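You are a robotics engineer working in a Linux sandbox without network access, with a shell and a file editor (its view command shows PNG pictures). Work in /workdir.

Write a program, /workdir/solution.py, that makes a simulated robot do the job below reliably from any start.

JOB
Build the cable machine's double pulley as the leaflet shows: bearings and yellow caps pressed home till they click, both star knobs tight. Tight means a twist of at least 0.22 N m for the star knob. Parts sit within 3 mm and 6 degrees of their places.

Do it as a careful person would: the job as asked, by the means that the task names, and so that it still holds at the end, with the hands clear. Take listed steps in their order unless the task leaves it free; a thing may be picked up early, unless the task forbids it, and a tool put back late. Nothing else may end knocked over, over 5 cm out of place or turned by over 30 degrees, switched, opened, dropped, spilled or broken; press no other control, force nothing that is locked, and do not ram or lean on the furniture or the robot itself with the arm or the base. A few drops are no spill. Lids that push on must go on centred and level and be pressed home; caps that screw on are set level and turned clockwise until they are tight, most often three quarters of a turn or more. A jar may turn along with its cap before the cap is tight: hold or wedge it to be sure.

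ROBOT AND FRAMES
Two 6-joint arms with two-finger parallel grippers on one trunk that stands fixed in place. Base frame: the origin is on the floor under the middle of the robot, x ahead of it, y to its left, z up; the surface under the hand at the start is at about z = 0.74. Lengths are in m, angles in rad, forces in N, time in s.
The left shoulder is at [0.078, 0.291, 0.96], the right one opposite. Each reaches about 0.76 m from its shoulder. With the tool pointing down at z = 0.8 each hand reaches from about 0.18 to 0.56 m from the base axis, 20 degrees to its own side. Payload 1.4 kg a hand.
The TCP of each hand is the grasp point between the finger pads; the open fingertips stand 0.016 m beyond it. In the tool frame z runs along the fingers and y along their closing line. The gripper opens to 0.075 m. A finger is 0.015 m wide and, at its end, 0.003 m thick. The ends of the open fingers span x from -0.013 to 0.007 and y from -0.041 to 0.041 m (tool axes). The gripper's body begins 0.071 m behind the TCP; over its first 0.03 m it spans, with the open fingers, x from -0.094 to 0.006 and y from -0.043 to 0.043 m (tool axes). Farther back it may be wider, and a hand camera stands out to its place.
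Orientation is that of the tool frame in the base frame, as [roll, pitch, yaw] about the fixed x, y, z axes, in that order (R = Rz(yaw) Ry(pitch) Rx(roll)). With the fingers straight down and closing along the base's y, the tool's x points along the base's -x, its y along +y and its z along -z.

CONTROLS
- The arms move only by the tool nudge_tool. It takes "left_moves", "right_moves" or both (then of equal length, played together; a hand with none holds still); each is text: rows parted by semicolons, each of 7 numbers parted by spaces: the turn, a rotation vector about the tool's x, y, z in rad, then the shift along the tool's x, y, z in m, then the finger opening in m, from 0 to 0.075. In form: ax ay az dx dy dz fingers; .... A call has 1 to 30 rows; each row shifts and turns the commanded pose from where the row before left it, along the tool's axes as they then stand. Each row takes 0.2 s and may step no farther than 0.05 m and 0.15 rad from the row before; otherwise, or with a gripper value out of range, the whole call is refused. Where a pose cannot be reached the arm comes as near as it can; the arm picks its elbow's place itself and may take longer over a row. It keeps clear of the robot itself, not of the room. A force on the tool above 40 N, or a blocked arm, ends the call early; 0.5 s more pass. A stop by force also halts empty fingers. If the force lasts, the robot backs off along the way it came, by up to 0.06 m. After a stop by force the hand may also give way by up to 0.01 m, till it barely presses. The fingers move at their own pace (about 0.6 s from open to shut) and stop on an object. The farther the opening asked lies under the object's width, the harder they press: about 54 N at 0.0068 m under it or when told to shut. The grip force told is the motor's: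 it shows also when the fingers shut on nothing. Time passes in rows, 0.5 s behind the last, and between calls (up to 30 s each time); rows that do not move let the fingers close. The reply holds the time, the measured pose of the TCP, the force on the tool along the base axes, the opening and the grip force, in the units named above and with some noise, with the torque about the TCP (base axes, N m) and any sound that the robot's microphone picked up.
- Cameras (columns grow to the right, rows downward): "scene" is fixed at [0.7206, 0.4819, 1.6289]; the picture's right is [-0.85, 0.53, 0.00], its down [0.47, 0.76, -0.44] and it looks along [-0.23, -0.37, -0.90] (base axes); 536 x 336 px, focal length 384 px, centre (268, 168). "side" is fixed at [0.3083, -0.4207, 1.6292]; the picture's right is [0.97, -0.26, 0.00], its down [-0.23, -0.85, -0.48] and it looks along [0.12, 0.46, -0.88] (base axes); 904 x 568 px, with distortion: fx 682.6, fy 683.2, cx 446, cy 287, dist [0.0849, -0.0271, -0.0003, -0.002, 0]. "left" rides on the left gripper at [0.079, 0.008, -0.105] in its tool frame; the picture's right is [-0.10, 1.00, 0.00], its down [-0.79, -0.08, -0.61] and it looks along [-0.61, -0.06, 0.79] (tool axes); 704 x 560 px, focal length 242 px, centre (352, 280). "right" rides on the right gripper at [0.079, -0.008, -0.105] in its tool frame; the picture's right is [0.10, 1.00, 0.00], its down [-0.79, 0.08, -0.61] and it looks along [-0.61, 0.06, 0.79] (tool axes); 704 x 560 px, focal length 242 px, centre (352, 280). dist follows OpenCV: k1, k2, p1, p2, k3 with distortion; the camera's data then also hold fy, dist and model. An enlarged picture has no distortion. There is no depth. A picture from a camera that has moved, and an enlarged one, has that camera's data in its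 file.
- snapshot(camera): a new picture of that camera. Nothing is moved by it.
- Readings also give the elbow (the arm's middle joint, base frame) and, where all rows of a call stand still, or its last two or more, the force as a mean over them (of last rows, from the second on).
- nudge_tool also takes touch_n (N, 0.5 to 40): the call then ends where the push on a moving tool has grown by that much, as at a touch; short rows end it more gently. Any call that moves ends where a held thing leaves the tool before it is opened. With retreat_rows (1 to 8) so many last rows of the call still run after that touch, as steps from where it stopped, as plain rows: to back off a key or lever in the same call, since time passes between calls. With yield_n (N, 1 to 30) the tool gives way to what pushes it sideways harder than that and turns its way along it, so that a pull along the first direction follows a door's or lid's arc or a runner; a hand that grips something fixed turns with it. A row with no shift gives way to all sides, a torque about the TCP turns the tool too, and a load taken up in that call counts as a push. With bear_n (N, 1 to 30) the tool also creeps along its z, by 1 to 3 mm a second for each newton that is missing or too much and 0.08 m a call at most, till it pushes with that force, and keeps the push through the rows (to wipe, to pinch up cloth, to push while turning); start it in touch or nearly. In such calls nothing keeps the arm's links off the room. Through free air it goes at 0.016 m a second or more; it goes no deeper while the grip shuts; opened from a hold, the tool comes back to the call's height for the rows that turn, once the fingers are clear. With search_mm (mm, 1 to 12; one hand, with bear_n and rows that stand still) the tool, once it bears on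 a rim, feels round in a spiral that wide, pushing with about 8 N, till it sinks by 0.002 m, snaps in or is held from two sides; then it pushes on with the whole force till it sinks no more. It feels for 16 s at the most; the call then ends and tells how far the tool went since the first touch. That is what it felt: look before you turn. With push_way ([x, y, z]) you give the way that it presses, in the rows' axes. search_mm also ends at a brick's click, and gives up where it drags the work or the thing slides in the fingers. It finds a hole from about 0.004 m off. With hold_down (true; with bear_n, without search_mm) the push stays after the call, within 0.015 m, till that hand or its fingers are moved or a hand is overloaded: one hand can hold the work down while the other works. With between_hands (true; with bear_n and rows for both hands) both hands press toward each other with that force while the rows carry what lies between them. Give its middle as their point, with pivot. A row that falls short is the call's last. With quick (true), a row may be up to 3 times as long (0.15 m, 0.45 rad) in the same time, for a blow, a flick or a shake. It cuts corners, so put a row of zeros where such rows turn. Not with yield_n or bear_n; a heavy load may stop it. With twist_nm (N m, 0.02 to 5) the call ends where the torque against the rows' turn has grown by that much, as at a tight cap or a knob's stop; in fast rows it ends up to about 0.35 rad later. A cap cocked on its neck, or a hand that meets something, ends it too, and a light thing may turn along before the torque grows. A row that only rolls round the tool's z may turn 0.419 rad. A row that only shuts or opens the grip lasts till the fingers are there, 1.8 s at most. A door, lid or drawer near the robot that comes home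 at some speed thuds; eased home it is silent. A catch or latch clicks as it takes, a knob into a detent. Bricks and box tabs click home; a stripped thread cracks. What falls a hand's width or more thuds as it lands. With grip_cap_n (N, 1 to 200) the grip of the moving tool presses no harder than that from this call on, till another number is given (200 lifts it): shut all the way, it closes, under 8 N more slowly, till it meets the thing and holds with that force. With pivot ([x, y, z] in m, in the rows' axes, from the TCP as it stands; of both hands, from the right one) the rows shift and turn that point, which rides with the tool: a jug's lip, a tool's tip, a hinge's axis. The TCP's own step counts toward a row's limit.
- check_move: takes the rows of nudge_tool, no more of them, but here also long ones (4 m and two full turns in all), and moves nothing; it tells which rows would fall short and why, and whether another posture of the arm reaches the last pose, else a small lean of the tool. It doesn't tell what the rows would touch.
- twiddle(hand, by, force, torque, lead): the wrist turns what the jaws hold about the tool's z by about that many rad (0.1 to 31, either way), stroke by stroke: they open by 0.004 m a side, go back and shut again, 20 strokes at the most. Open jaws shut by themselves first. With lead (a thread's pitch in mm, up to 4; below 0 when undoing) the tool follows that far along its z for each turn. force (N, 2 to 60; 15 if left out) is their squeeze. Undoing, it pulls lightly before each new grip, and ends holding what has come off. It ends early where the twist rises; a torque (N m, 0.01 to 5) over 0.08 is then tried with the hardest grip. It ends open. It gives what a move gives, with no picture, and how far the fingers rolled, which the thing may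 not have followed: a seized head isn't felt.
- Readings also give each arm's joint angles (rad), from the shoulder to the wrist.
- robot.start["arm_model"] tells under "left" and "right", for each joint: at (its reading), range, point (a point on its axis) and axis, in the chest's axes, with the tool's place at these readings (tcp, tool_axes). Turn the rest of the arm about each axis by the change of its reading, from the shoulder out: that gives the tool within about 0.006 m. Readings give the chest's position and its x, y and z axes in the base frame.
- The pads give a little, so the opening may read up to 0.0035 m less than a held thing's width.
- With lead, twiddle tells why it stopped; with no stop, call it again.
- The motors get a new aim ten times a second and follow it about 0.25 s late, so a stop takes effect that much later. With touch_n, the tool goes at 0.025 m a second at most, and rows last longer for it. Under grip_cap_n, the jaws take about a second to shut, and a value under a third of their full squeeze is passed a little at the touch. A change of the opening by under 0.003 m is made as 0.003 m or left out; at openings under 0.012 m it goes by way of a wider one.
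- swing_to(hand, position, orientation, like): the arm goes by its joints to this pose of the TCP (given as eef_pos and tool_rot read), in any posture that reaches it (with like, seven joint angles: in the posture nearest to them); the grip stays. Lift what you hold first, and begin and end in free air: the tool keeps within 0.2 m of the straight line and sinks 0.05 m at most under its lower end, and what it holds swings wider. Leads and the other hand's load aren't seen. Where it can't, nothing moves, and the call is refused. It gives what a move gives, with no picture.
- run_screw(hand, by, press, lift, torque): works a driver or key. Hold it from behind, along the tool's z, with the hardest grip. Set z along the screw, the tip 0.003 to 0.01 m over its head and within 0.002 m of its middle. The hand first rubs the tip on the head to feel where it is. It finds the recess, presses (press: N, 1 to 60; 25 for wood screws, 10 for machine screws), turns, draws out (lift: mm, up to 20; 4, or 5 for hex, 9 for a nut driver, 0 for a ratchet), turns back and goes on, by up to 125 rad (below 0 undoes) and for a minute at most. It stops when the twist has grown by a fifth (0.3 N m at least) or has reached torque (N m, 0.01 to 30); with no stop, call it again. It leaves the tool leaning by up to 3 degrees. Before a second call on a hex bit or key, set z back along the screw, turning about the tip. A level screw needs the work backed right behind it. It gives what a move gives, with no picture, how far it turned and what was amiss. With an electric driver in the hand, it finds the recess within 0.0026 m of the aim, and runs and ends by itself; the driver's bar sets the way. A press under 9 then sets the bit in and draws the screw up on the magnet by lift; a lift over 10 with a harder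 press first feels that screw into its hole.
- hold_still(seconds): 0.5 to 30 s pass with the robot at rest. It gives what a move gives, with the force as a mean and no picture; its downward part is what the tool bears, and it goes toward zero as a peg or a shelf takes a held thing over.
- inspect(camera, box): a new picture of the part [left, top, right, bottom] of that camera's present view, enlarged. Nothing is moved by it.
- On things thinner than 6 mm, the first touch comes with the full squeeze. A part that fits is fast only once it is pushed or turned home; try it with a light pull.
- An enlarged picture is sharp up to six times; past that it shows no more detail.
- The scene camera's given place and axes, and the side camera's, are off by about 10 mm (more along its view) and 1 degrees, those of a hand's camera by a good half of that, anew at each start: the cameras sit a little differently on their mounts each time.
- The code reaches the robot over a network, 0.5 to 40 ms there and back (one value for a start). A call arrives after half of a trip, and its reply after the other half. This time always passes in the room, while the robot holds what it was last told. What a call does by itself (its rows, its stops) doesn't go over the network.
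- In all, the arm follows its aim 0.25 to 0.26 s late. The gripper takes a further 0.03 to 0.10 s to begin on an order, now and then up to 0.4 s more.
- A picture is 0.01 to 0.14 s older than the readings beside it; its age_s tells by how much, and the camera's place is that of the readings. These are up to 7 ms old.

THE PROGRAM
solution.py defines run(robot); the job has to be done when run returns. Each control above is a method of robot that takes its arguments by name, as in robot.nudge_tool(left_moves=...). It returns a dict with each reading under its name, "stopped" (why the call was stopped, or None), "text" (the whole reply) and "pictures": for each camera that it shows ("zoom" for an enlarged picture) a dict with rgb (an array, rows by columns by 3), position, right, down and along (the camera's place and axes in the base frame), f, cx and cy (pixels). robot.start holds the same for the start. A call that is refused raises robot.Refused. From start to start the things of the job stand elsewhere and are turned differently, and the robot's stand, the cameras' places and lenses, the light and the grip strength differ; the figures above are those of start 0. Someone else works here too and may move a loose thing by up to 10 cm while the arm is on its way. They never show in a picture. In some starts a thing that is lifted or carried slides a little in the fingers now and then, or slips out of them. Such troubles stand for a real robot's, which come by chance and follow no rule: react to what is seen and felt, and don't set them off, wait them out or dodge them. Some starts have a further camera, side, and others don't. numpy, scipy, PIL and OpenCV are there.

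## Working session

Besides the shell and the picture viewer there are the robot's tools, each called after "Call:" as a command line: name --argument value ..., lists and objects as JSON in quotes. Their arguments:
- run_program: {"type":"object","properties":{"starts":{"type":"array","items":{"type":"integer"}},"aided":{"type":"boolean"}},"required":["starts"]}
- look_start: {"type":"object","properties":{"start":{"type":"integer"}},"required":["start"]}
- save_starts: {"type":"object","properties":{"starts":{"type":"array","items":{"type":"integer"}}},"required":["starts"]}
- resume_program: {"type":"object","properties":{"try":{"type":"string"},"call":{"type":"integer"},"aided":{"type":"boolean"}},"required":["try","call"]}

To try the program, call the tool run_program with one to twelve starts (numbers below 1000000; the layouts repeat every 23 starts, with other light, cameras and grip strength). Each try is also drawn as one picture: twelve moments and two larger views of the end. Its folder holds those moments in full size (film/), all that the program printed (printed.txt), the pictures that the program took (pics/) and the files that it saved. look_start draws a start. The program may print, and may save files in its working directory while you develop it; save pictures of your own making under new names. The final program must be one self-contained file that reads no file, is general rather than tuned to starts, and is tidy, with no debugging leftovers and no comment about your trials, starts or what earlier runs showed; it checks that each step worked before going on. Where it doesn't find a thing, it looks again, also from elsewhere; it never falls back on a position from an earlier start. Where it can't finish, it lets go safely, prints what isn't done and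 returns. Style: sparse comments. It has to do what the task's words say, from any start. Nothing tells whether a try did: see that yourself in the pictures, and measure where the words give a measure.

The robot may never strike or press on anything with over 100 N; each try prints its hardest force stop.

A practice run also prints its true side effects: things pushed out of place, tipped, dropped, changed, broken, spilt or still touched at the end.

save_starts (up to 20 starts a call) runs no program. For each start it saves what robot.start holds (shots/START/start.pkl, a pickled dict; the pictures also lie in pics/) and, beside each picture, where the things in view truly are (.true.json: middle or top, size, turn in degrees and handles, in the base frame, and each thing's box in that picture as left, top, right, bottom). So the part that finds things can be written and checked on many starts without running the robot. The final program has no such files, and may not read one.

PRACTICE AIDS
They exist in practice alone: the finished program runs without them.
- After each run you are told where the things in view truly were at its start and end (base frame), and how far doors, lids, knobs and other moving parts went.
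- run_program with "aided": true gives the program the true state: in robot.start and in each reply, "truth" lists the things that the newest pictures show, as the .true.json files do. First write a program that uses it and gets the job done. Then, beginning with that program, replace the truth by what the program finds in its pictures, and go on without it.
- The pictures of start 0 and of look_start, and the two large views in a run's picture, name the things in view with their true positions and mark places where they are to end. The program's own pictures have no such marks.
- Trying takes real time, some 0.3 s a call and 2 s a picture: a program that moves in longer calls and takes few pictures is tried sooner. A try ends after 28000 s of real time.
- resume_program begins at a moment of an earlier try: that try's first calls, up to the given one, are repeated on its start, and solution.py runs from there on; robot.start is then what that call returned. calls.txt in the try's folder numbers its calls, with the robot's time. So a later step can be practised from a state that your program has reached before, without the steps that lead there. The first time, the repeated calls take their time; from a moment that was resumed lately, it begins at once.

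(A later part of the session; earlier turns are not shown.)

```bash
cd /workdir; cat dev/p2_vision.py
```

```text
# ---------------------------------------------------------------- edge models
# An edge sample is a row: point, tangent, outward normal, and how the colour differs inside from outside.
# A shape gives its edge samples as seen from an eye, and the solids that hide what lies behind them.

ANY, LIGHT, DARK = (0, 0, 0), (1, 0, 0), (-1, 0, 0)
RED, LIT_RED, ORANGE = (0, 1, 0), (0.7, 0.7, 0), (0, 0.7, 0.7)
YELLOW, BLUE = (0, 0, 1), (0, -0.7, -0.7)


def line(a, b, normal, colour, n):
    a, b = np.array(a, float), np.array(b, float)
    points = a + (b - a) * (np.arange(n)[:, None] + 0.5) / n
    return np.c_[points, np.tile(np.r_[(b - a) / norm(b - a), normal, colour], (n, 1))]


def rim(eye, r, z, colour, n=32, chamfer=0.0, sense=1, x=0.0, lobe=0.0):
    """A circular edge; of a chamfer, the outermost edge that the eye sees."""
    a = (np.arange(n) + 0.5) * 2 * np.pi / n
    radial, along = np.c_[np.cos(a), np.sin(a), 0 * a], np.c_[-np.sin(a), np.cos(a), 0 * a]
    radius = (r + lobe * np.cos(6 * a))[:, None]
    points = [x, 0, z] + radius * radial
    tangent = radius * along - 6 * lobe * np.sin(6 * a)[:, None] * radial
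    seen = np.sum((sense * radial + UP) * (eye - points), axis=1) > 0
    points -= chamfer * np.where(seen[:, None], UP, sense * radial)
    return np.c_[points, tangent / norm(tangent)[:, None], sense * radial, np.tile(colour, (n, 1))]


def flanks(eye, r, z0, z1, colour, n, x=0.0):
    toward = np.arctan2(eye[1], eye[0] - x)
    spread = np.arccos(min(1.0, r / (np.hypot(eye[0] - x, eye[1]) + 1e-9)))
    normals = [np.array([np.cos(a), np.sin(a), 0]) for a in (toward - spread, toward + spread)]
    return np.vstack([line([x, 0, z0] + r * out, [x, 0, z1] + r * out, out, colour, n) for out in normals])


def tube(bore, r, z0, z1, chamfer=0.0, x=0.0, lobe=0.0):
    def contains(P, margin):
        hit = (P[..., 2] > z0 - margin) & (P[..., 2] < z1 + margin) & (np.abs(P[..., 1]) < r + lobe + margin)
        dx, dy, z = (P[hit] - [x, 0, 0]).T
        cut = np.maximum(0, z - z1 + chamfer) - margin
        radius = np.hypot(dx, dy)
        hit[hit] = (radius < r - cut + (lobe and lobe * np.cos(6 * np.arctan2(dy, dx)))) & ((radius > bore + cut) | (bore == 0))
        return hit
    return [contains]


def board(thick):
    return [lambda P, margin: (np.abs(P - [0, 0, thick / 2]) < np.array([HALF_LENGTH, HALF_WIDTH, thick / 2]) + margin).all(-1)]


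def slab(eye, thick, n):
    corners = np.array([[1, 1], [-1, 1], [-1, -1], [1, -1]]) * [HALF_LENGTH, HALF_WIDTH]
    edges = []
    for i, count in enumerate((n, n // 2, n, n // 2)):
        a, b = corners[i], corners[(i + 1) % 4]
        normal = np.r_[(a + b) / norm(a + b), 0]
        near = (eye[:2] - a) @ normal[:2] > 0
        edges.append(line([*a, thick], [*b, thick], normal, LIT_RED if near else RED, count))
        if near:
            edges.append(line([*a, 0], [*b, 0], normal, RED, count // 2))
    return edges


HALF_LENGTH, HALF_WIDTH = 92 * MM, 27.85 * MM
AXLES, POSTS = (-41 * MM, 41 * MM), (-81 * MM, 0.0, 81 * MM)
AXLE_TOP, POST_TOP, PLATE_TOP = 59.4 * MM, 54.4 * MM, 3.95 * MM
D = dict(sp_r=9.5, sp_h=8., sp_c=.72, sp_b=5.34, sp_bc=1.,
         be_r=15., be_h=9., be_c=.9, be_o=12.5, be_i=8.16, be_z=8.96, be_b=5.42, be_bc=1.,
         sh_r=29., sh_h=18., sh_c=1.1, sh_p=15.39, sh_pc=.87, sh_f=8.87, sh_b=5.38, sh_z=.86,
         sl_r=8., sl_h=35., sl_c=.89, sl_b=4.36, sl_bc=1.06,
         ca_r=7.1, ca_h=13.5, ca_c=.18, ca_r0=7.45,
         kn_t=16.8, kn_tl=1.61, kn_h=24., kn_b=18.06, kn_bl=1.78, kn_z=12.64, kn_u=11.42,
         co_h=5., co_a=5.5, co_p=4.5, co_c=.3)
class _D:
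    def __getattr__(s, k): return D[k] * MM
d = _D()


def plate_shape(eye):
    edges, solids = slab(eye, PLATE_TOP, 44), []
    for x in POSTS + AXLES:
        r, top, chamfer = (4.87 * MM, AXLE_TOP, 0.94 * MM) if x in AXLES else (3.87 * MM, POST_TOP, 1.25 * MM)
        edges += [flanks(eye, r, 0.01, top - 0.003, ANY, 10, x), rim(eye, r - chamfer, top, ANY, 20, x=x),
                  rim(eye, r, top - chamfer, ANY, 16, x=x)]
        solids += tube(0, r, 0, top, chamfer, x)
    return edges, solids


def cover_shape(eye):
    holes = [rim(eye, d.co_a if x in AXLES else d.co_p, d.co_h, RED, 20, d.co_c, -1, x) for x in AXLES + POSTS]
    return slab(eye, d.co_h, 44) + holes, []


def spacer_shape(eye):
    return ([rim(eye, d.sp_r, d.sp_h, LIGHT, 48, d.sp_c), rim(eye, d.sp_b, d.sp_h, LIGHT, 32, d.sp_bc, -1),
             rim(eye, d.sp_r, 0.4 * MM, ANY, 24)], tube(d.sp_b, d.sp_r, 0, d.sp_h, d.sp_bc))


def bearing_shape(eye):
    return ([rim(eye, d.be_o, d.be_z, ORANGE, 56), rim(eye, d.be_i, d.be_z, ORANGE, 36, sense=-1),
             rim(eye, d.be_r, d.be_h, ANY, 24, d.be_c), rim(eye, d.be_b, d.be_h, ANY, 16, d.be_bc, -1)],
            tube(d.be_b, d.be_r, 0, d.be_h, d.be_c))


def sheave_shape(eye):
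    return ([rim(eye, d.sh_r, d.sh_h, DARK, 56, d.sh_c), rim(eye, d.sh_r, d.sh_z, DARK, 48),
             rim(eye, d.sh_p, d.sh_h, ANY, 36, d.sh_pc, -1), rim(eye, d.sh_p - .0004, d.sh_f, LIGHT, 36),
             rim(eye, d.sh_b, d.sh_f, ANY, 20, sense=-1)],
            tube(d.sh_p, d.sh_r, 0, d.sh_h, d.sh_c) + tube(d.sh_b, d.sh_r, 0, d.sh_f))


def sleeve_shape(eye):
    return ([rim(eye, d.sl_r, d.sl_h, BLUE, 36, d.sl_c), rim(eye, d.sl_b, d.sl_h, BLUE, 24, d.sl_bc, -1),
             rim(eye, d.sl_r, 0.3 * MM, BLUE, 36), flanks(eye, d.sl_r, 1 * MM, 33 * MM, BLUE, 16)],
            tube(d.sl_b, d.sl_r, 0, d.sl_h, d.sl_c))


def cap_shape(eye):
    return ([rim(eye, d.ca_r, d.ca_h, YELLOW, 40, d.ca_c), rim(eye, d.ca_r0, 0.1 * MM, YELLOW, 40),
             flanks(eye, d.ca_r0, 1 * MM, 12 * MM, YELLOW, 10)], tube(0, d.ca_r0, 0, d.ca_h, d.ca_c))


def knob_shape(eye):
    return ([rim(eye, d.kn_t, d.kn_h, ANY, 72, lobe=d.kn_tl), rim(eye, d.kn_b, d.kn_z, DARK, 72, lobe=d.kn_bl),
             rim(eye, d.kn_u, 0, DARK, 24)],
            tube(0, d.kn_b, d.kn_z, d.kn_h, d.kn_b - d.kn_t + .0003, lobe=d.kn_bl) + tube(0, d.kn_u, 0, d.kn_z))


def finger_shape(opening):
    def shape(_eye):
        edges = []
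        for s in (-1, 1):
            for a, b, normal, n in (((6.23, 2.99, 14), (6.12, 6.32, -4), (0, s, 0), 14),
                                    ((6.2, 7.03, -10), (6.23, 14.54, -28), (0, s, 0), 14),
                                    ((5.92, 1.2, 16), (5.92, 2.2, 16), (0, 0, 1), 5),
                                    ((4, 0, 15.54), (-4, 0, 15.5), (0, -s, 0), 10),
                                    ((-6.78, 0, 13.5), (-23.48, 0.1, -6), (0, -s, 0), 14)):
                a, b = ((np.array(p) * MM + [0, opening / 2, 0]) * [1, s, 1] for p in (a, b))
                edges.append(line(a, b, normal, DARK, n))
        return edges, []
    return shape


def inside(P, solids, margin):
    hit = np.zeros(P.shape[:-1], bool)
    for contains in solids:
        hit |= contains(P, margin)
    return hit


# ---------------------------------------------------------------- pictures

RAY = np.r_[np.arange(0.6, 4, 0.7), np.arange(4, 30, 1.5), np.arange(30, 120, 3)] * MM


def sample(image, u):
    u = u.astype(np.float32)
    return cv2.remap(image, u[..., 0], u[..., 1], cv2.INTER_LINEAR, borderMode=cv2.BORDER_REPLICATE)


class Match:
    """A fitted pose with its information matrix and the share of edges found."""

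    def __init__(self, T, information=np.zeros((6, 6)), quality=0.0, count=0):
        self.T, self.information, self.quality, self.count = T, information, quality, count


class View:
    """One picture with its camera's pose, and what is known to stand in the way."""

    def __init__(self, picture, T=None):
        self.rgb, self.f = picture['rgb'], picture['f']
        self.centre = np.array([picture['cx'], picture['cy']]) - 0.5
        self.size = np.array(self.rgb.shape[1::-1])
        if T is None:
            U, _, V = np.linalg.svd(np.array([picture['right'], picture['down'], picture['along']]).T)
            T = pose(U @ V, picture['position'])
        self.T = T
        self.hand, self.screens = None, []
        r, g, b = cv2.split(cv2.GaussianBlur(self.rgb.astype(np.float32), (0, 0), 0.7))
        self.features = cv2.merge([(r + g + b) / 3, 1.2 * (r - g), 1.2 * (g - b)])

    def project(self, P):
        X = apply(inv(self.T), P)
        return self.centre + self.f * X[..., :2] / np.maximum(X[..., 2:], 1e-3)

    def scale(self, p):
        """Pixels to a metre at p."""
        return self.f / max(apply(inv(self.T), p)[2], 0.03)

    def shows(self, P, border=3):
        u = self.project(P)
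        return (apply(inv(self.T), P)[..., 2] > 0.02) & ((u > border) & (u < self.size - 1 - border)).all(-1)

    def rays(self, P):
        way = self.T[:3, 3] - P
        return P[:, None] + RAY[:, None] * (way / norm(way)[:, None])[:, None]

    def screened(self, rays):
        hit = np.zeros(len(rays), bool)
        if self.hand is not None:
            tool, opening = self.hand
            hit |= (hand_distance(apply(inv(tool), rays), opening) < np.minimum(0.03 * RAY, MM)).any(1)
        for T, solids in self.screens:
            hit |= inside(apply(inv(T), rays), solids, 0.4 * MM).any(1)
        return hit

    def edges(self, shape, T):
        """The visible edge samples: points, their pixels, their normals in the picture, their colours."""
        edges, solids = shape(inv(T)[:3] @ self.T[:, 3])
        E = np.vstack(edges)
        E = E[self.shows(apply(T, E[:, :3]))]
        rays = self.rays(apply(T, E[:, :3]))
        E = E[~(inside(apply(inv(T), rays), solids, -0.25 * MM).any(1) | self.screened(rays))]
        u, ahead, out = (self.project(apply(T, E[:, :3] + 1e-4 * w)) for w in (0, E[:, 3:6], E[:, 6:9]))
        n = (ahead - u)[:, ::-1] * [1, -1]
        n *= (np.where(np.sum(n * (out - u), axis=1) < 0, -1, 1) / (norm(n) + 1e-12))[:, None]
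        return E[:, :3], u, n, E[:, 9:]

    def blurred(self, sigma):
        return self.features if sigma < 0.9 else cv2.GaussianBlur(self.features, (0, 0), sigma)

    @staticmethod
    def strength(step, brightness, colours):
        """How much a colour step looks like the expected edge."""
        signed = np.maximum(np.einsum('ijk,ik->ij', step, colours), 0)
        contrast = np.where(colours.any(1)[:, None], signed, norm(step)) / (brightness + 20)
        return np.sqrt(np.clip((contrast - 0.025) / 0.1, 0, None))

    def search(self, shape, T, shifts, step):
        """Scores the shape at T moved by each of the shifts, which lie a step apart."""
        P, _, n, colours = self.edges(shape, T)
        if len(P) < 10:
            return np.zeros(len(shifts))
        gap = max(1.0, 0.6 * step * self.scale(T[:3, 3]))
        image = self.blurred(gap * 0.8)
        u = self.project(apply(T, P)[:, None] + shifts)
        a, b = sample(image, u - gap * n[:, None]), sample(image, u + gap * n[:, None])
        found = self.strength(a - b, (a[..., 0] + b[..., 0]) / 2, colours)
        return np.mean(np.minimum(found, 1.5) * ((u > 0) & (u < self.size - 1)).all(-1), axis=0)

    def peaks(self, u, n, colours, reach):
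        """Candidate edges along each normal: their offsets in pixels and their strengths."""
        step = max(1.0, reach / 14)
        along = np.arange(-reach - 2 * step, reach + 2.5 * step, step)
        image, across = self.blurred(0.6 * step), n[:, ::-1] * [-1, 1]
        profile = sum(sample(image, (u + k * across)[:, None] + along[:, None] * n[:, None]) for k in (-1.5, 0, 1.5)) / 3
        s = self.strength(profile[:, :-2] - profile[:, 2:], profile[:, 1:-1, 0], colours) ** 2
        a, b, c = s[:, :-2], s[:, 1:-1], s[:, 2:]
        at = along[2:-2] + step * np.clip(0.5 * (a - c) / np.minimum(a - 2 * b + c, -1e-9), -0.5, 0.5)
        return at, np.where((b >= a) & (b > c), np.sqrt(b), 0)

    def fit(self, shape, T, sigma, reaches, prior=None):
        """Pulls the shape onto the picture's edges; sigma tells how far its pose may stray from the prior."""
        prior = T if prior is None else prior
        stiffness = np.diag(np.array(sigma, float) ** -2)
        for reach in reaches:
            P, u, n, colours = self.edges(shape, T)
            if len(P) < 12:
                return Match(T)
            reach = max(3.0, reach * self.scale(apply(T, P).mean(0)))
            at, strength = self.peaks(u, n, colours, reach)
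            rows = np.arange(len(P))
            for spread in np.geomspace(0.6 * reach, max(0.8, 0.2 * reach), 5):
                X = apply(T, P)
                moved = np.sum((self.project(X) - u) * n, axis=1)
                best = np.argmax(np.minimum(strength, 1.6) * np.exp(-0.5 * ((at - moved[:, None]) / spread) ** 2), axis=1)
                error, found = at[rows, best] - moved, strength[rows, best]
                weight = np.minimum(found, 1) / (1 + (error / (0.6 * spread)) ** 2) ** 2 / (2 * spread) ** 2
                C = apply(inv(self.T), X)
                G = self.f / C[:, 2:] * np.c_[n, -np.sum(n * C[:, :2], axis=1) / C[:, 2]] @ self.T[:3, :3].T
                J = np.c_[np.cross(X - T[:3, 3], G), G]
                information = J.T @ (J * weight[:, None])
                T = changed(T, np.linalg.solve(information + stiffness, J.T @ (weight * error) - stiffness @ change(T, prior)))
        good = (np.abs(error) < max(1.0, 0.2 * MM * self.scale(T[:3, 3]))) & (found > 0.3)
        return Match(T, information, good.mean(), good.sum())
```

```bash
cd /workdir; cat dev/p3_arm.py
```

```text
# ---------------------------------------------------------------- calibration

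class Calibration:
    """Kalman filter over each arm's joint offsets, sag and camera mount, and the axle plate's place."""
    PRIOR = np.r_[0.012, 0.035, 0.03, 0.04, 0.035, 0.05, 0.0015, 0.002, 0.003, 0.003, [0.008] * 3, [0.004] * 3]
    PLAY = np.array([2.5, 1.5, 1.5, 2.0, 3.0, 3.5]) * 1e-3

    def __init__(self):
        mean = np.zeros(16)
        mean[6:10] = 0.001, 0.002, 0.002, 0.003
        self.x = np.r_[mean, mean, 0, 0, 0]
        self.P = np.diag(np.r_[self.PRIOR, self.PRIOR, 1, 1, 1] ** 2)
        self.block = {'left': np.arange(16), 'right': np.arange(16, 32)}

    def link_error(self, side, q, x=None):
        x = (self.x if x is None else x)[self.block[side]]
        load = gravity_load(side, q)
        return x[:6] + np.r_[0, x[6:10] * [load[1], load[2], np.tanh(load[3] / 0.2), np.tanh(load[4] / 0.1)], 0]

    def tool(self, side, q, x=None):
        return fk(side, q + self.link_error(side, q, x))

    def mount(self, side, x=None):
        return changed(nominal_mount(side), (self.x if x is None else x)[self.block[side]][10:])

    def camera(self, side, q, x=None):
        return self.tool(side, q, x) @ self.mount(side, x)

    def plate(self):
        return on_table(*self.x[32:])

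    def plate_moved(self, T, shift, angle):
        self.x[32:] = T[0, 3], T[1, 3], heading(T)
        self.P[32:], self.P[:, 32:] = 0, 0
        self.P[32:, 32:] = np.diag([shift, shift, angle]) ** 2

    def update(self, residual, noise):
        x = self.x.copy()
        for _ in range(3):
            r = residual(x)
            H = np.array([residual(x + 1e-5 * e) - r for e in np.eye(len(x))]).T / 1e-5
            gain = self.P @ H.T @ np.linalg.inv(H @ self.P @ H.T + noise)
            x = self.x - gain @ (r + H @ (self.x - x))
        keep = np.eye(len(x)) - gain @ H
        self.x, self.P = x, keep @ self.P @ keep.T + gain @ noise @ gain.T

    def see_fingers(self, side, view, match):
        seen = inv(view.T) @ match.T
        self.update(lambda x: change(view.T @ inv(self.mount(side, x)), view.T @ seen),
                    np.linalg.inv(match.information + np.eye(6)) + np.diag([4e-3] * 3 + [1e-4] * 3) ** 2)

    def see_plate(self, side, q, view, match):
        seen = inv(view.T) @ match.T
        J = jacobian(side, q, apply(inv(self.tool(side, q)), match.T[:3, 3])) * self.PLAY
        self.update(lambda x: change(self.camera(side, q, x) @ seen, on_table(*x[32:])),
                    np.linalg.inv(match.information + np.eye(6)) + J @ J.T + np.diag([1e-3] * 3 + [3e-4] * 3) ** 2)


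# ---------------------------------------------------------------- arms

STIFFNESS = np.array([30.0, 30.0, 30.0, 6.0, 6.0, 6.0])
FRICTION_BAND = np.array([8, 25, 17, 21, 18, 14]) * 1e-3
BREAKAWAY = np.array([12, 30, 23, 25, 19, 15]) * 1e-3
OPEN = 0.075


class Stopped(Failed):
    """A move ended early."""


class Arm:
    """One arm, driven by its joints so that their friction can be allowed for."""

    def __init__(self, robot, side, calibration):
        self.robot, self.side, self.calibration = robot, side, calibration
        self.band = {1: FRICTION_BAND.copy(), -1: FRICTION_BAND.copy()}
        self.breakaway = {1: BREAKAWAY.copy(), -1: BREAKAWAY.copy()}
        self.read(robot.start)
        self.aim, self.opening = self.q.copy(), OPEN
        self.load, self.in_hand = None, None

    def read(self, reply):
        q = np.delete(np.array(reply[self.side + '_joint angles'], float), 2)
        told = pose(Rotation.from_euler('xyz', reply[self.side + '_tool_rot']).as_matrix(), reply[self.side + '_eef_pos'])
        weight = 1 / np.array([7e-4] * 3 + [1e-4] * 3)
        J = jacobian(self.side, q) * weight[:, None]
        self.q = q + np.linalg.solve(J.T @ J + np.eye(6) / 6e-4 ** 2, J.T @ (weight * change(told, fk(self.side, q))))
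        self.width = reply[self.side + '_gripper_width']
        self.grip = reply[self.side + '_grasp_force']
        self.wrench = np.r_[reply[self.side + '_ft_torque'], reply[self.side + '_wrist_force']]
        self.text = reply['text']

    def tool(self, q=None):
        return self.calibration.tool(self.side, self.q if q is None else q)

    def solve(self, T, margin=0.0):
        """Joint readings that truly put the tool at T, or None."""
        true = ik(self.side, T)
        if true is None:
            return None
        q = true - self.calibration.link_error(self.side, true)
        return q if (q > Q_LOW + margin).all() and (q < Q_HIGH - margin).all() else None

    def need(self, T):
        q = self.solve(T)
        if q is None:
            raise Failed(f'the {self.side} arm does not reach')
        return q

    def rest(self, q):
        """The aim in the middle of the friction band around q."""
        return q + (self.band[1] - self.band[-1]) / 2

    def lead(self, way):
        return np.where(way > 0, self.band[1], self.band[-1]) * way + (1 - np.abs(way)) * self.rest(0)

    def swing(self, T):
        self.aim = ik(self.side, T)
        self.read(self.robot.swing_to(hand=self.side, position=T[:3, 3].tolist(),
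                                      orientation=Rotation.from_matrix(T[:3, :3]).as_euler('xyz').tolist()))

    def play(self, aims, openings=None):
        """Sends joint aims, one a row."""
        rows, before = [], fk(self.side, self.aim)
        for i, aim in enumerate(aims):
            aim = np.clip(aim, Q_LOW - 0.055, Q_HIGH + 0.055)
            T = fk(self.side, aim)
            d = change(T, before)
            parts = int(max(1, np.ceil(norm(d[:3]) / 0.145), np.ceil(norm(d[3:]) / 0.048)))
            opening = self.opening if openings is None else openings[i]
            for _ in range(parts):
                R = before[:3, :3].T
                rows.append((np.r_[R @ d[:3] / parts, R @ d[3:] / parts, np.clip(opening, 0, OPEN)], aim))
                before = changed(before, d / parts)
        for i in range(0, len(rows), 30):
            batch = rows[i:i + 30]
            moves = '; '.join(' '.join(f'{v:.7f}' for v in row) for row, _ in batch)
            reply = self.robot.nudge_tool(**{self.side + '_moves': moves})
            self.read(reply)
            self.aim, self.opening = batch[-1][1], batch[-1][0][6]
            if reply['stopped']:
                self.aim = self.q.copy()
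                raise Stopped(reply['stopped'])

    def follow(self, path, opening=None, free=True):
        """Runs along a list of joint readings, leading each joint by its friction."""
        path = np.array(path)
        way, turning_point, aims = np.zeros(6), self.q, []
        for q in path:
            moving = np.abs(q - turning_point) > 0.002
            way = np.where(moving, np.sign(q - turning_point), way)
            turning_point = np.where(moving, q, turning_point)
            aims.append(q + self.lead(way))
        last_stretch = path[-1] - np.vstack([self.q, path])[-min(4, len(path) + 1)]
        aims += [aims[-1]] * 2 + [self.rest(path[-1])]
        self.play(aims, None if opening is None else [opening] * len(aims))
        if free:
            for j in np.flatnonzero(last_stretch * way > 0.012):
                band = self.band[int(way[j])]
                short = np.clip(way[j] * (path[-1, j] - self.q[j]), -0.01, 0.01)
                band[j] = np.clip(band[j] + 0.4 * short, 0.3 * FRICTION_BAND[j], 2 * FRICTION_BAND[j])

    def straight(self, T, step=0.012, since=None):
        """Joint readings along the straight line to T."""
        since = self.tool() if since is None else since
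        d = change(T, since)
        n = int(max(1, np.ceil(norm(d[3:]) / step), np.ceil(norm(d[:3]) / (8 * step))))
        return [self.need(changed(since, d * k / n)) for k in range(1, n + 1)]

    def pulse(self, dq):
        """Shifts joints by less than they slip: a short kick past the friction, then back to its middle."""
        before, way = self.q, np.sign(dq)
        push = np.where(way > 0, self.breakaway[1], self.breakaway[-1]) + 1.3 * np.abs(dq)
        kick = np.where(way == 0, self.rest(before), before + way * push)
        self.play([kick, kick, self.rest(before + dq)])
        moved = (self.q - before) * way
        for j in np.flatnonzero(way):
            breakaway = self.breakaway[int(way[j])]
            short = max(0.004, abs(dq[j])) if moved[j] < 0.0007 else 0.7 * (abs(dq[j]) - moved[j])
            breakaway[j] = np.clip(breakaway[j] + np.clip(short, -0.005, 0.005), 0.4 * BREAKAWAY[j], 1.8 * BREAKAWAY[j])

    def trim(self, T, point=TIP, sideways=0.5 * MM, upright=0.8 * MM):
        """Brings a point of the tool to where it is with the tool at T."""
        goal, q = apply(T, point), self.need(T)
        for attempt in range(12):
            miss = goal - apply(self.tool(), point)
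            dq = q - self.q
            J = jacobian(self.side, self.q, point)[3:]
            coarse = np.abs(dq) > np.array([5, 6, 7, 14, 14, 10]) * 1e-3
            if coarse.any() and attempt < 3:
                dq[np.abs(dq) < 0.003] = 0
            elif norm(miss[:2]) < sideways and abs(miss[2]) < upright:
                break
            else:
                joints, axes = ([1, 3, 4], 3) if abs(miss[2]) > upright else ([3, 4], 2)
                dq = np.zeros(6)
                dq[joints] = np.linalg.solve(J[:axes, joints], miss[:axes])
                dq[np.abs(dq) * norm(J.T) < 0.5 * sideways] = 0
            self.pulse(dq)
        return norm(goal - apply(self.tool(), point))

    def bear(self, point, force, rows=8):
        """Aims that press a point of the tool, already in touch, with a force."""
        torque = jacobian(self.side, self.q, point)[3:].T @ force
        goal = self.q + self.lead(np.clip(torque / STIFFNESS / 0.03, -1, 1)) + torque / STIFFNESS
        return list(np.linspace(self.aim, goal, rows + 1)[1:])

    def set_opening(self, opening, rows=2):
        self.play([self.aim] * rows, [opening] * rows)

    def look(self, at=None, zoom=1.0):
        """A picture from the hand camera, enlarged round a point."""
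        camera = self.calibration.camera(self.side, self.q)
        if zoom <= 1:
            picture = self.robot.snapshot(camera=self.side)['pictures'][self.side]
        else:
            lens = self.robot.start['pictures'][self.side]
            size = np.array(lens['rgb'].shape[1::-1])
            X = apply(inv(camera), at)
            half = np.round(size / 2 / zoom)
            middle = np.round(np.clip([lens['cx'], lens['cy']] + lens['f'] * X[:2] / max(X[2], 0.01), half, size - half))
            box = [int(v) for v in (*(middle - half), *(middle + half))]
            picture = self.robot.inspect(camera=self.side, box=box)['pictures']['zoom']
        view = View(picture, camera)
        view.hand = self.tool(), self.width
        return view
```

```bash
cd /workdir; cat dev/p4_table.py dev/p5_job.py
```

```text
# ---------------------------------------------------------------- things

def column(r, z0, z1, x=0.0):
    a = np.linspace(0, 2 * np.pi, max(10, int(r * 1200)), endpoint=False)
    return np.array([[x + r * np.cos(t), r * np.sin(t), z] for t in a for z in np.linspace(z1, z0, 2 + int((z1 - z0) / 0.007))])


def sheet(z):
    return np.array([[x, y, z] for x in np.linspace(-HALF_LENGTH, HALF_LENGTH, 32) for y in np.linspace(-HALF_WIDTH, HALF_WIDTH, 5)])


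class Kind:
    """A kind of part: its edge model, its size, and how high and how wide it is gripped."""

    def __init__(self, name, shape, radius, height, grip_height, width=None, points=None):
        self.name, self.shape, self.radius, self.height = name, shape, radius * MM, height * MM
        self.grip_height, self.width = grip_height * MM, (width or 2 * radius) * MM
        self.points = column(self.radius, 0, self.height) if points is None else points


SPACER = Kind('spacer', spacer_shape, 9.5, 8, 1.3)
SHEAVE = Kind('sheave', sheave_shape, 29, 18, 1.2)
BEARING = Kind('bearing', bearing_shape, 15, 9, 1.8)
SLEEVE = Kind('sleeve', sleeve_shape, 8, 35, 21)
KNOB = Kind('star knob', knob_shape, 19.8, 24, 11, 35)
CAP = Kind('cap', cap_shape, 7.45, 13.5, 3.5)
COVER = Kind('cover plate', cover_shape, 96, 5, -2, 56, sheet(5 * MM))
PLATE = Kind('axle plate', plate_shape, 96, 60, 38, 8, np.vstack(
    [sheet(PLATE_TOP)] + [column(5 * MM, 0, AXLE_TOP, x) for x in AXLES] + [column(4 * MM, 0, POST_TOP, x) for x in POSTS]))
BEAM = np.array([[0.18, y, z] for y in np.arange(-0.44, 0.45, 0.015) for z in (0.83, 0.85, 0.87, 0.895)])


class Thing:
    def __init__(self, kind, T):
        self.kind, self.T = kind, T

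    def points(self):
        return apply(self.T, self.kind.points)


def clearance(side, T, opening, obstacles):
    """Room between the hand with its camera and the obstacle points, and between its rear and the table."""
    P = apply(inv(T), obstacles[norm(obstacles - T[:3, 3]) < 0.3])
    camera = apply(nominal_mount(side), [0, 0, -0.008])
    rear = apply(T, [camera] + [[x, y, -0.071] for x in (-0.094, 0.006) for y in (-0.046, 0.046)])
    return min(hand_distance(P, opening).min(initial=1), norm(P - camera).min(initial=1) - 0.02, rear[:, 2].min() - TABLE - 0.02)


def gripping(point, yaw, tilt, reach_in=None):
    """The tool pose with the fingers' low corner level with a point and their pads beside it."""
    R = facing(yaw, tilt)
    reach_in = 0.0048 * np.cos(2 * tilt) * (1 if tilt >= 0 else 2) if reach_in is None else reach_in
    corner = point - rz(yaw) @ [reach_in, 0, 0] + UP * max(0.0, -0.0105 * np.sin(tilt))
    return pose(R, corner - R @ TIP)


def squares(radius, step):
    a = np.arange(-radius, radius + step / 2, step)
    return np.array([[x, y, 0] for x in a for y in a])


# ---------------------------------------------------------------- the job

WORK_TILTS = np.radians([20, 17, 23, 26])
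TRAVEL_HEIGHT = TABLE + 0.1
RESTING = [0.008, 0.008, 0.3, 0.02, 0.02, 0.006]


class Job:
    def __init__(self, robot):
        self.robot = robot
        self.calibration = Calibration()
        self.arms = [Arm(robot, side, self.calibration) for side in SIGN]
        self.plate = None
        self.loose = []
        self.mounted = []
        self.last_update = {}

    # ------------------------------------------------------------ moving about

    def stack(self):
        return [Thing(kind, self.plate.T @ pose(p=(x, 0, z))) for kind, x, z in self.mounted]

    def obstacles(self, but=None):
        things = [self.plate] + self.loose + self.stack()
        return np.vstack([BEAM] + [thing.points() for thing in things if thing is not but])

    def raised(self, arm, T, height):
        """T lifted till the fingertips are at a height, and drawn in as far as the arm's reach asks."""
        T = shifted(T, UP * max(0.0, height - apply(T, TIP)[2]))
        inward = rz(bearing_from(arm.side, T[:3, 3])) @ [-0.005, 0, 0]
        for k in range(20):
            if arm.solve(shifted(T, k * inward), 0.01) is not None:
                return shifted(T, k * inward)
        return T

    def travel(self, arm, T, opening=None):
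        """Up, across and down to T."""
        for other in self.arms:
            if other is not arm:
                self.park(other)
        self.cross(arm, T, opening)

    def cross(self, arm, T, opening=None):
        height = TRAVEL_HEIGHT + (arm.load.kind.grip_height if arm.load else 0)
        start, end = self.raised(arm, arm.tool(), height), self.raised(arm, T, height)
        if norm(change(start, arm.tool())) > 0.004:
            arm.follow(arm.straight(start, 0.02))
        a, b = arm.q, arm.need(end)
        n = int(2 + max(norm(end[:3, 3] - start[:3, 3]) / 0.025, np.abs(b - a).max() / 0.09))
        path = []
        for s in np.linspace(0, 1, n + 1)[1:]:
            q = a + (b - a) * (s - 0.6 * np.sin(2 * np.pi * s) / (2 * np.pi))
            lifted = arm.solve(self.raised(arm, arm.tool(q), height))
            path.append(q if lifted is None else lifted)
        if norm(change(T, end)) > 0.001:
            path += [path[-1]] + arm.straight(T, 0.015, end)
        arm.follow(path, opening)

    def parking(self, arm):
        azimuth = 0.9 * SIGN[arm.side]
        return pose(facing(azimuth, 0.2), SHOULDER[arm.side] + rz(azimuth) @ [0.3, 0, 0.04])

    def park(self, arm):
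        if norm(arm.tool()[:3, 3] - self.parking(arm)[:3, 3]) > 0.05:
            self.cross(arm, self.parking(arm))

    # ------------------------------------------------------------ looking

    def view(self, arm, at, zoom):
        view = arm.look(at, zoom)
        if arm.load:
            view.screens.append((arm.tool() @ arm.in_hand, self.solids(arm.load.kind)))
        return view

    @staticmethod
    def solids(kind):
        return board(COVER.height) if kind is COVER else kind.shape(UP)[1]

    def see_fingers(self, arm):
        for _ in range(3):
            view = arm.look(apply(arm.tool(), [0, 0, 0.004]), 2.4)
            view.T, view.hand = self.calibration.mount(arm.side), None
            shape, shifts = finger_shape(arm.width), squares(0.012, 0.001) @ view.T[:3, :3].T
            start = pose(p=shifts[view.search(shape, pose(), shifts, 0.001).argmax()])
            match = view.fit(shape, start, [0.01] * 3 + [0.006] * 3, [0.004, 0.002, 0.001, 0.0005], pose())
            if match.quality > 0.7:
                return self.calibration.see_fingers(arm.side, view, match)
            arm.follow(arm.straight(shifted(arm.tool(), [0.02, -0.04 * SIGN[arm.side], 0]), 0.02))
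        raise Failed(f'the {arm.side} fingers are not seen')

    def see_plate(self, arm, at=None, zoom=2.2, doubt=0.0):
        """Measures the axle plate as this arm sees it now."""
        view = self.view(arm, apply(self.plate.T, [0, 0, 0.02]) if at is None else at, zoom)
        view.screens += [(thing.T, self.solids(thing.kind)) for thing in self.stack()]
        sigma = [0.006 + doubt] * 2 + [0.1] + [0.02] * 2 + [0.004 + 0.2 * doubt]
        expected = on_table(*self.plate.T[:2, 3], heading(self.plate.T))
        match = view.fit(plate_shape, self.plate.T, sigma, [0.003, 0.0015, 0.0006], expected)
        if match.quality < 0.6:
            shifts = squares(0.02 + 0.3 * doubt, 0.002)
            for yaw in (0, 0.05, -0.05, 0.1, -0.1):
                T = changed(expected, np.r_[0, 0, yaw, 0, 0, 0])
                T = shifted(T, shifts[view.search(plate_shape, T, shifts, 0.002).argmax()])
                other = view.fit(plate_shape, T, sigma, [0.008, 0.005, 0.003, 0.0015, 0.0006], T)
                match = max(match, other, key=lambda m: m.quality * np.sqrt(m.count))
                if match.quality > 0.7:
                    break
        if match.quality < 0.5 or match.count < 40:
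            raise Failed('the axle plate is not seen')
        self.plate.T = match.T
        moved = change(match.T, self.calibration.plate())
        if norm(moved[3:5]) > 0.004 + doubt or abs(moved[2]) > 0.025 + doubt:
            self.calibration.plate_moved(match.T, 0.03, 0.1)
        if match.quality > 0.65 and np.abs(arm.q - self.last_update.get(arm.side, 9)).max() > 0.06:
            self.last_update[arm.side] = arm.q
            self.calibration.see_plate(arm.side, arm.q, view, match)
            self.plate.T = self.calibration.camera(arm.side, arm.q) @ inv(view.T) @ match.T
        return view

    def see_thing(self, arm, thing, radius, zoom):
        """Measures a loose part near where it is believed to be."""
        kind = thing.kind
        view = self.view(arm, apply(thing.T, [0, 0, kind.height / 2]), zoom)
        step = 0.002 if kind.radius > 0.02 else 0.001
        shifts, best = squares(radius, step), (-1.0, thing.T)
        for yaw in {KNOB: np.arange(8) * np.pi / 24, COVER: (0, 0.04, -0.04)}.get(kind, (0,)):
            T = pose(rz(heading(thing.T) + yaw), thing.T[:3, 3])
            scores = view.search(kind.shape, T, shifts, step)
            best = max(best, (scores.max(), shifted(T, shifts[scores.argmax()])), key=lambda b: b[0])
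        match = view.fit(kind.shape, best[1], RESTING, [2.5 * step, 0.0012, 0.0006, 0.0004])
        if match.quality < 0.55:
            raise Failed(f'the {kind.name} is not where it was')
        thing.T = match.T

    def see_load(self, arm):
        """Measures how the part lies in the fingers."""
        kind, tool = arm.load.kind, arm.tool()
        T = tool @ arm.in_hand
        view = arm.look(apply(T, [0, 0, kind.height / 2]), np.clip(0.11 / (kind.radius + 0.3 * kind.height + 0.006), 1.6, 6))
        match = view.fit(kind.shape, T, [0.03, 0.03, 0.1, 0.003, 0.003, 0.003], [0.002, 0.001, 0.0005, 0.0003])
        if match.quality < 0.55:
            raise Failed(f'the {kind.name} is not seen in the hand')
        arm.in_hand = inv(tool) @ match.T

    # ------------------------------------------------------------ picking up and putting down

    def grasps(self, arm, thing, tilts, obstacles):
        """Ways to grip a thing, as (cost, yaw, tilt)."""
        kind = thing.kind
        point = apply(thing.T, UP * kind.grip_height)
        outward = bearing_from(arm.side, point)
        yaws = outward + np.radians(np.arange(-105, 106, 15))
        if kind is KNOB:
            yaws = outward + wrap(heading(thing.T) - outward, np.pi / 3) + np.arange(-2, 3) * np.pi / 3
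        elif kind in (PLATE, COVER):
            swings = np.radians([0, -12, 12, -24, 24, 90]) if kind is PLATE else np.zeros(1)
            yaws = np.r_[heading(thing.T) + swings, heading(thing.T) + swings + np.pi]
        for rank, tilt in enumerate(tilts):
            for yaw in yaws:
                T = gripping(point, yaw, tilt)
                if arm.solve(T, 0.05) is None or arm.solve(self.raised(arm, T, TRAVEL_HEIGHT)) is None:
                    continue
                room = min(clearance(arm.side, shifted(T, UP * lift), opening, obstacles)
                           for lift, opening in ((0, kind.width), (0, self.gape(kind)), (0.05, self.gape(kind))))
                if room > 0.003:
                    yield 0.15 * rank + 0.5 * abs(wrap(yaw - outward)) + 150 * max(0.0, 0.013 - room), yaw, tilt

    @staticmethod
    def gape(kind):
        return min(OPEN, kind.width + (0.016 if kind is KNOB else 0.012))

    def grip(self, arm, width, squeeze=0.005):
        steps = np.linspace(arm.opening, width - squeeze, max(2, int((arm.opening - width + squeeze) / 0.004)) + 1)[1:]
        arm.play([arm.aim] * (len(steps) + 2), list(steps) + [steps[-1]] * 2)
        return width - 0.005 < arm.width < width + 0.003 and arm.grip > 8

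    def pick(self, arm, thing, yaw, tilt):
        kind = thing.kind

        def goal(lift=0.0):
            return shifted(gripping(apply(thing.T, UP * kind.grip_height), yaw, tilt), UP * lift)

        def measure(radius, zoom):
            if kind is PLATE:
                self.see_plate(arm)
            else:
                self.see_thing(arm, thing, radius, zoom)

        top = thing.T[2, 3] + kind.height
        zoom = np.clip(0.075 / (kind.radius + 0.3 * kind.height + 0.006), 1.5, 5)
        self.travel(arm, self.raised(arm, goal(), max(top + 0.03, TABLE + 0.075)), self.gape(kind))
        before = heading(thing.T)
        measure(0.025, min(zoom, 3.2))
        if kind in (KNOB, COVER, PLATE):
            yaw += wrap(heading(thing.T) - before, np.pi / 3)
        above = goal(kind.height - kind.grip_height + 0.006)
        arm.follow(arm.straight(self.raised(arm, above, 0)))
        measure(0.004, zoom)
        arm.trim(self.raised(arm, goal(kind.height - kind.grip_height + 0.006), 0), TIP, 1.2 * MM, 4 * MM)
        arm.follow(arm.straight(goal(0.001), 0.006))
        arm.trim(goal(), TIP, 0.8 * MM, 0.7 * MM)
        if not self.grip(arm, kind.width, 0.008 if kind is PLATE else 0.006):
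            raise Failed(f'the {kind.name} is not between the fingers')
        arm.load, arm.in_hand = thing, inv(arm.tool()) @ thing.T
        arm.in_hand[1, 3] = 0
        if thing in self.loose:
            self.loose.remove(thing)
        if kind is not PLATE:
            self.see_load(arm)

    def let_go(self, arm, gape=None):
        kind, arm.load = arm.load.kind, None
        steps = np.linspace(arm.opening, gape or self.gape(kind), 4)[1:]
        arm.play([arm.aim] * 4, list(steps) + [steps[-1]])

    def put_down(self, arm, T):
        """Sets the load on the table at the pose T."""
        thing = arm.load
        goal = T @ inv(arm.in_hand)
        self.travel(arm, shifted(goal, 0.02 * UP))
        arm.follow(arm.straight(shifted(goal, -0.008 * UP), 0.005), free=False)
        arm.play([arm.rest(arm.q)])
        thing.T = arm.tool() @ arm.in_hand
        thing.T = on_table(*thing.T[:2, 3], heading(thing.T))
        self.let_go(arm)
        if thing is not self.plate:
            self.loose.append(thing)

    # ------------------------------------------------------------ mounting

    def over_post(self, arm, x, height, yaw):
        """The tool pose that holds the load upright over a post."""
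        R = facing(heading(self.plate.T) + yaw, np.arcsin(-arm.in_hand[0, 2]))
        R = turn(np.cross(R @ arm.in_hand[:3, 2], self.plate.T[:3, 2])) @ R
        if arm.load.kind is COVER:
            R = rz(wrap(heading(self.plate.T) - heading(R @ arm.in_hand[:3, :3]), np.pi)) @ R
        return pose(R, apply(self.plate.T, [x, 0, height]) - R @ arm.in_hand[:3, 3])

    def post_yaw(self, arm, x, heights, tilt, openings, swings=(0, -10, 10, -20, 20)):
        """The best heading of the hand at a post, from the plate's long axis."""
        obstacles, options = self.obstacles(), []
        local = apply(inv(self.plate.T), obstacles) - [x, 0, 0]
        obstacles = obstacles[(norm(local[:, :2]) > min(openings) / 2 + 0.002) & (local[:, 2] > min(heights))]
        for yaw in np.radians([a + b for a in (0, 180) for b in swings]):
            poses = [gripping(apply(self.plate.T, [x, 0, h]), heading(self.plate.T) + yaw, tilt) for h in heights]
            if all(arm.solve(T, 0.08) is not None for T in poses):
                room = min(clearance(arm.side, T, opening, obstacles) for T in poses for opening in openings)
                twist = abs(wrap(heading(self.plate.T) + yaw - bearing_from(arm.side, poses[0][:3, 3])))
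                if room > 0.004:
                    options.append((0.3 * twist + 100 * max(0.0, 0.013 - room), yaw))
        return min(options)[1] if options else None

    def thread(self, arm, x, seat, yaw):
        """Lowers the load over the post at x, down to the height seat."""
        kind = arm.load.kind
        top = AXLE_TOP if x in AXLES or kind is COVER else POST_TOP
        gap = 2.5 * MM

        def tip():
            return apply(self.plate.T, [x, 0, top - 0.015])

        def base():
            return apply(inv(self.plate.T) @ arm.tool(), arm.in_hand[:3, 3]) - [x, 0, 0]

        self.travel(arm, self.over_post(arm, x, top + 0.022, yaw))
        self.see_plate(arm, tip())
        self.see_load(arm)
        for attempt, aside in enumerate((0, 0, 1.5, -1.5, 3, -3)):
            point = arm.in_hand[:3, 3]
            drift = jacobian(arm.side, arm.q, point)[3:, 1]
            ahead = drift / drift[2] * (gap + 1.2 * MM) * [1, 1, 0] + rz(heading(self.plate.T) + yaw) @ [aside * MM, 0, 0]
            arm.follow(arm.straight(shifted(self.over_post(arm, x, top + gap + 0.002, yaw), ahead), 0.008))
            for _ in range(4):
                self.see_plate(arm, tip())
                goal = shifted(self.over_post(arm, x, top + gap, yaw), ahead)
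                miss = apply(goal, point) - apply(arm.tool(), point)
                if norm(miss[:2]) < 0.6 * MM and abs(miss[2]) < 1.3 * MM:
                    break
                arm.trim(goal, point, 0.4 * MM, 1.1 * MM)
            log('aligned', kind.name, x, attempt, f1(miss), f1(base()))
            dip = np.eye(6)[1] * (base()[2] - top + 0.005) / -drift[2]
            arm.follow([arm.q + dip / 2, arm.q + dip], free=False)
            log('dipped', f1(base()))
            arm.follow(arm.straight(self.over_post(arm, x, max(seat - 0.004, top - 0.018), yaw), 0.005), free=False)
            self.see_plate(arm, tip())
            log('sunk', f1(base()))
            if base()[2] < top - 0.004 and norm(base()[:2]) < 0.003:
                break
            arm.follow(arm.straight(shifted(arm.tool(), UP * (top + 0.008 - base()[2])), 0.008), free=False)
            self.see_load(arm)
        else:
            raise Failed(f'the {kind.name} does not go on its post')
        arm.follow(arm.straight(self.over_post(arm, x, seat - 0.002, yaw), 0.008), free=False)
        log('seated', f1(base()), seat)
        arm.play([arm.rest(arm.q)])
        self.calibration.plate_moved(self.plate.T, 0.002, 0.02)
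```

```bash
cd /workdir; cat dev/hooks.py dev/e2.py dev/lib.py dev/lay.py dev/mont.py
```

```text
# ================= development hooks
import pickle, time
np.set_printoptions(precision=4, suppress=True, linewidth=170)
LOG = []; PICS = []
def f1(v, k=1e3): return '[' + ' '.join('%.1f' % x for x in np.ravel(v) * k) + ']'
_play = Arm.play
def _logged(self, aims, openings=None):
    q0, a0 = self.q.copy(), self.aim.copy()
    try: _play(self, aims, openings)
    finally:
        LOG.append(dict(side=self.side, q0=q0, a0=a0, aims=np.array(aims), q=self.q.copy(), w=self.width, g=self.opening, wrench=self.wrench, band={k: v.copy() for k, v in self.band.items()}, by=sys._getframe(1).f_code.co_name))
        extra = [l for l in self.text.split('\n') if any(k in l.lower() for k in ('sound', 'click', 'thud', 'crack', 'stop'))]
        if extra: log('   !', ' | '.join(extra)[:300])
import sys
Arm.play = _logged
_look = Arm.look
def _looked(self, *a, **k):
    v = _look(self, *a, **k); v.no = len(PICS)
    PICS.append(dict(side=self.side, q=self.q.copy(), w=self.width, f=v.f, centre=v.centre, T=v.T, hand=v.hand, fits=[], call=len(LOG), by=sys._getframe(1).f_code.co_name))
    cv2.imwrite('v%03d.png' % v.no, v.rgb[:, :, ::-1])
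    return v
Arm.look = _looked
_fit = View.fit
def _fitted(self, shape, T, sigma, reaches, prior=None):
    m = _fit(self, shape, T, sigma, reaches, prior)
    if hasattr(self, 'no'): PICS[self.no]['fits'].append(dict(shape=shape.__name__, T0=T, T=m.T, quality=m.quality, count=m.count, sigma=sigma, reaches=reaches, screens=[T for T,_ in self.screens], info=m.information))
    return m
View.fit = _fitted
def dump(): pickle.dump(dict(LOG=LOG, PICS=PICS), open('log.pkl', 'wb'))
_out = open('out.txt', 'w')
def log(*a):
    print('%d/%d' % (len(LOG), len(PICS)), *a, file=_out); _out.flush()
NAMES = {'axle spacer': SPACER, 'cable sheave': SHEAVE, 'ball bearing': BEARING, 'guard sleeve': SLEEVE, 'star knob': KNOB, 'post cap': CAP, 'cover plate': COVER, 'axle plate': PLATE}
def from_truth(job):
    T = job.robot.snapshot(camera='scene')['truth'] + job.robot.start['truth']; out = []
    for t in T:
        k = NAMES[t['name']]; c = t['centre']
        if not any(o.kind is k and norm(o.T[:2, 3] - c[:2]) < .005 for o in out):
            out.append(Thing(k, on_table(c[0], c[1], np.radians(t['yaw']) if k in (PLATE, COVER) else 0, .014 if k is COVER else 0)))
    job.plate = [o for o in out if o.kind is PLATE][0]; job.loose = [o for o in out if o.kind is not PLATE]
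def start_up(robot):
    job=Job(robot);cal=job.calibration
    for a in job.arms: a.swing(job.parking(a))
    from_truth(job);cal.plate_moved(job.plate.T,.03,.1)
    for a in job.arms:
        first=True
        for r,z,dy,tilt in((.3,.96,0,.3),(.42,.88,-.7,.25),(.4,.88,.7,.1),(.46,.86,0,.35)):
            az=bearing_from(a.side,job.plate.T[:3,3]);r=min(r,norm((job.plate.T[:3,3]-SHOULDER[a.side])[:2]))
            T=pose(facing(az+dy,tilt),[*(SHOULDER[a.side]+rz(az)@[r,0,0])[:2],z]);job.travel(a,T)
            if first: job.see_fingers(a)
            d=norm(job.plate.T[:3,3]-cal.camera(a.side,a.q)[:3,3]);b=job.plate.T
            job.see_plate(a,None,np.clip(d*8,1.5,4),.05 if first else .02);first=False
            log(a.side,f1(change(job.plate.T,cal.plate())),PICS[-1]['fits'][-1]['quality'])
    log(f1(cal.x))
    return job
def best_grasp(job,kind,x,seat,tilts=WORK_TILTS):
    opts=[]
    for a in job.arms:
        for t in job.loose:
            if t.kind is kind:
                g=sorted(job.grasps(a,t,tilts,job.obstacles(t)))
                if g:
                    y=job.post_yaw(a,x,[seat+kind.grip_height,.07+kind.grip_height],g[0][2],[kind.width,job.gape(kind)])
                    if y is not None: opts.append((g[0],a,t,y))
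    return min(opts,key=lambda o:o[0]) if opts else None
def run(robot):
  try:
    job=start_up(robot);cal=job.calibration;L,R=job.arms
    g=sorted(job.grasps(L,job.plate,WORK_TILTS,job.obstacles(job.plate)));log(g[:2]);job.pick(L,job.plate,*g[0][1:]);log('w',L.width,L.grip)
    S=on_table(.27,.09,np.pi/2) if job.plate.T[0,3]<.45 else on_table(.28,-.02,np.pi/2)
    S=[T for T in(S,S@pose(rz(np.pi))) if L.solve(T@inv(L.in_hand)) is not None][0]
    job.put_down(L,S);job.cross(L,job.raised(L,L.tool(),TRAVEL_HEIGHT));job.see_plate(L);log('plate',f1(change(job.plate.T,S)))
    for kind,seat in((SPACER,.004),(SHEAVE,.012),(BEARING,.029)):
        for x in AXLES:
            o=best_grasp(job,kind,x,seat)
            if o is None: log('no grasp',kind.name);continue
            g,a,t,y=o;log('pick',kind.name,a.side,np.round(g,2),y,f1(t.T[:3,3]))
            job.pick(a,t,*g[1:]);log('picked',f1(t.T[:3,3]),'w',a.width,a.grip,f1(a.in_hand[:3,3]),f1(a.in_hand[:3,2]))
            job.thread(a,x,seat,y);job.let_go(a);job.mounted.append((kind,x,seat))
            if kind is BEARING:
                P=lambda h:gripping(apply(job.plate.T,[x,0,h]),heading(job.plate.T)+y,.35,0)
                a.follow(a.straight(P(.046),.008));a.set_opening(.02);job.see_plate(a);a.trim(P(.043));a.follow(a.straight(P(.028),.005),free=False)
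                for F in(5,10,15,20,25,30):
                    a.play(a.bear(TIP,-F*UP,4));log('press',F,f1(apply(inv(job.plate.T)@a.tool(),TIP)),a.wrench)
                job.see_plate(a);log('loaded',f1(apply(inv(job.plate.T)@a.tool(),TIP)))
                a.play(list(np.linspace(a.aim,a.rest(a.q),6)));job.mounted[-1]=(kind,x,.021)
            a.follow(a.straight(job.raised(a,a.tool(),TRAVEL_HEIGHT),.012));job.see_plate(a)
    for a in job.arms: job.park(a)
  except Exception:
    import traceback;log(traceback.format_exc())
  finally: dump()
import pickle,glob,json,sys,time
for _f in ('p1_core','p2_vision','p3_arm','p4_table','p5_job'):
    import os
    if os.path.exists(f'/workdir/dev/{_f}.py'): exec(compile(open(f'/workdir/dev/{_f}.py').read(),_f,'exec'))
np.set_printoptions(precision=4,suppress=True,linewidth=170)
def draw(v,shape,T,name=None,crop=False,im=None):
    im=np.ascontiguousarray(v.rgb[:,:,::-1]).copy() if im is None else im
    P,u,n,c=v.edges(shape,T)
    if len(P):
        at,s=v.peaks(u,n,c,3);ok=((s>.3)&(np.abs(at)<max(1,.0002*v.scale(T[:3,3])))).any(1)
        for p,w in zip(u,ok): cv2.circle(im,tuple(np.int32(p*16)),14,(0,255,0) if w else (255,0,255),-1,cv2.LINE_AA,4)
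        if crop:
            c=u.mean(0);r=int(np.abs(u-c).max()*1.3)+5;im=cv2.getRectSubPix(im,(2*r,2*r),tuple(c))
    if name: cv2.imwrite(name,im)
    return im
import json,glob,numpy as np,cv2,pickle
def layout(s):
    out=[]
    for f in glob.glob(f'/workdir/shots/{s}/pics/*.true.json'):
        d=json.load(open(f))
        for t in (d if isinstance(d,list) else d.get('things',[])):
            if not any(t['name']==o['name'] and np.allclose(t['centre'],o['centre'],atol=.003) for o in out): out.append(t)
    return out
if __name__=='__main__':
  ims=[]
  for s in range(12):
    im=np.full((360,480,3),255,np.uint8);P=lambda x,y:(int(240-y*380),int(350-x*380))
    for y in(.3,-.3):
        cv2.circle(im,P(.06,y),4,(0,0,0),-1)
        for r in(.5,.6): cv2.circle(im,P(.06,y),int(r*380),(200,200,200),1)
    for t in layout(s):
        c=t['centre'];n=t['name']
        col={'axle plate':(0,0,200),'cover plate':(120,120,255),'axle spacer':(150,150,150),'cable sheave':(0,0,0),'guard sleeve':(255,0,0),'ball bearing':(0,140,255),'star knob':(0,120,0),'post cap':(0,220,220)}[n]
        if 'plate' in n:
            a=np.radians(t['yaw']);R=np.array([[np.cos(a),-np.sin(a)],[np.sin(a),np.cos(a)]])
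            cv2.fillPoly(im,[np.array([P(*(R@[u*.092,v*.028]+c[:2])) for u,v in((1,1),(1,-1),(-1,-1),(-1,1))])],col)
        else: cv2.circle(im,P(*c[:2]),int(t['size'][0]*190),col,-1)
    cv2.putText(im,str(s),(5,20),0,.7,(0,0,0),2);cv2.rectangle(im,(0,0),(479,359),(0,0,0),1);ims.append(im)
  cv2.imwrite('/workdir/pics/m.png',np.vstack([np.hstack(ims[i:i+4]) for i in(0,4,8)]))
import sys,cv2,numpy as np
# mont.py out cols width files...
out,cols,w=sys.argv[1],int(sys.argv[2]),int(sys.argv[3])
ims=[]
for f in sys.argv[4:]:
    a=cv2.imread(f); s=w/a.shape[1]; a=cv2.resize(a,None,fx=s,fy=s,interpolation=cv2.INTER_AREA if s<1 else cv2.INTER_CUBIC)
    cv2.putText(a,f.split('/')[-1][:-4],(4,14),0,.45,(0,255,255),1); ims.append(a)
h=max(a.shape[0] for a in ims)
ims=[cv2.copyMakeBorder(a,0,h-a.shape[0],0,max(0,w-a.shape[1]),0)[:,:w] for a in ims]
while len(ims)%cols: ims.append(np.zeros_like(ims[0]))
cv2.imwrite('/workdir/pics/'+out+'.png',np.vstack([np.hstack(ims[i:i+cols]) for i in range(0,len(ims),cols)]))
```

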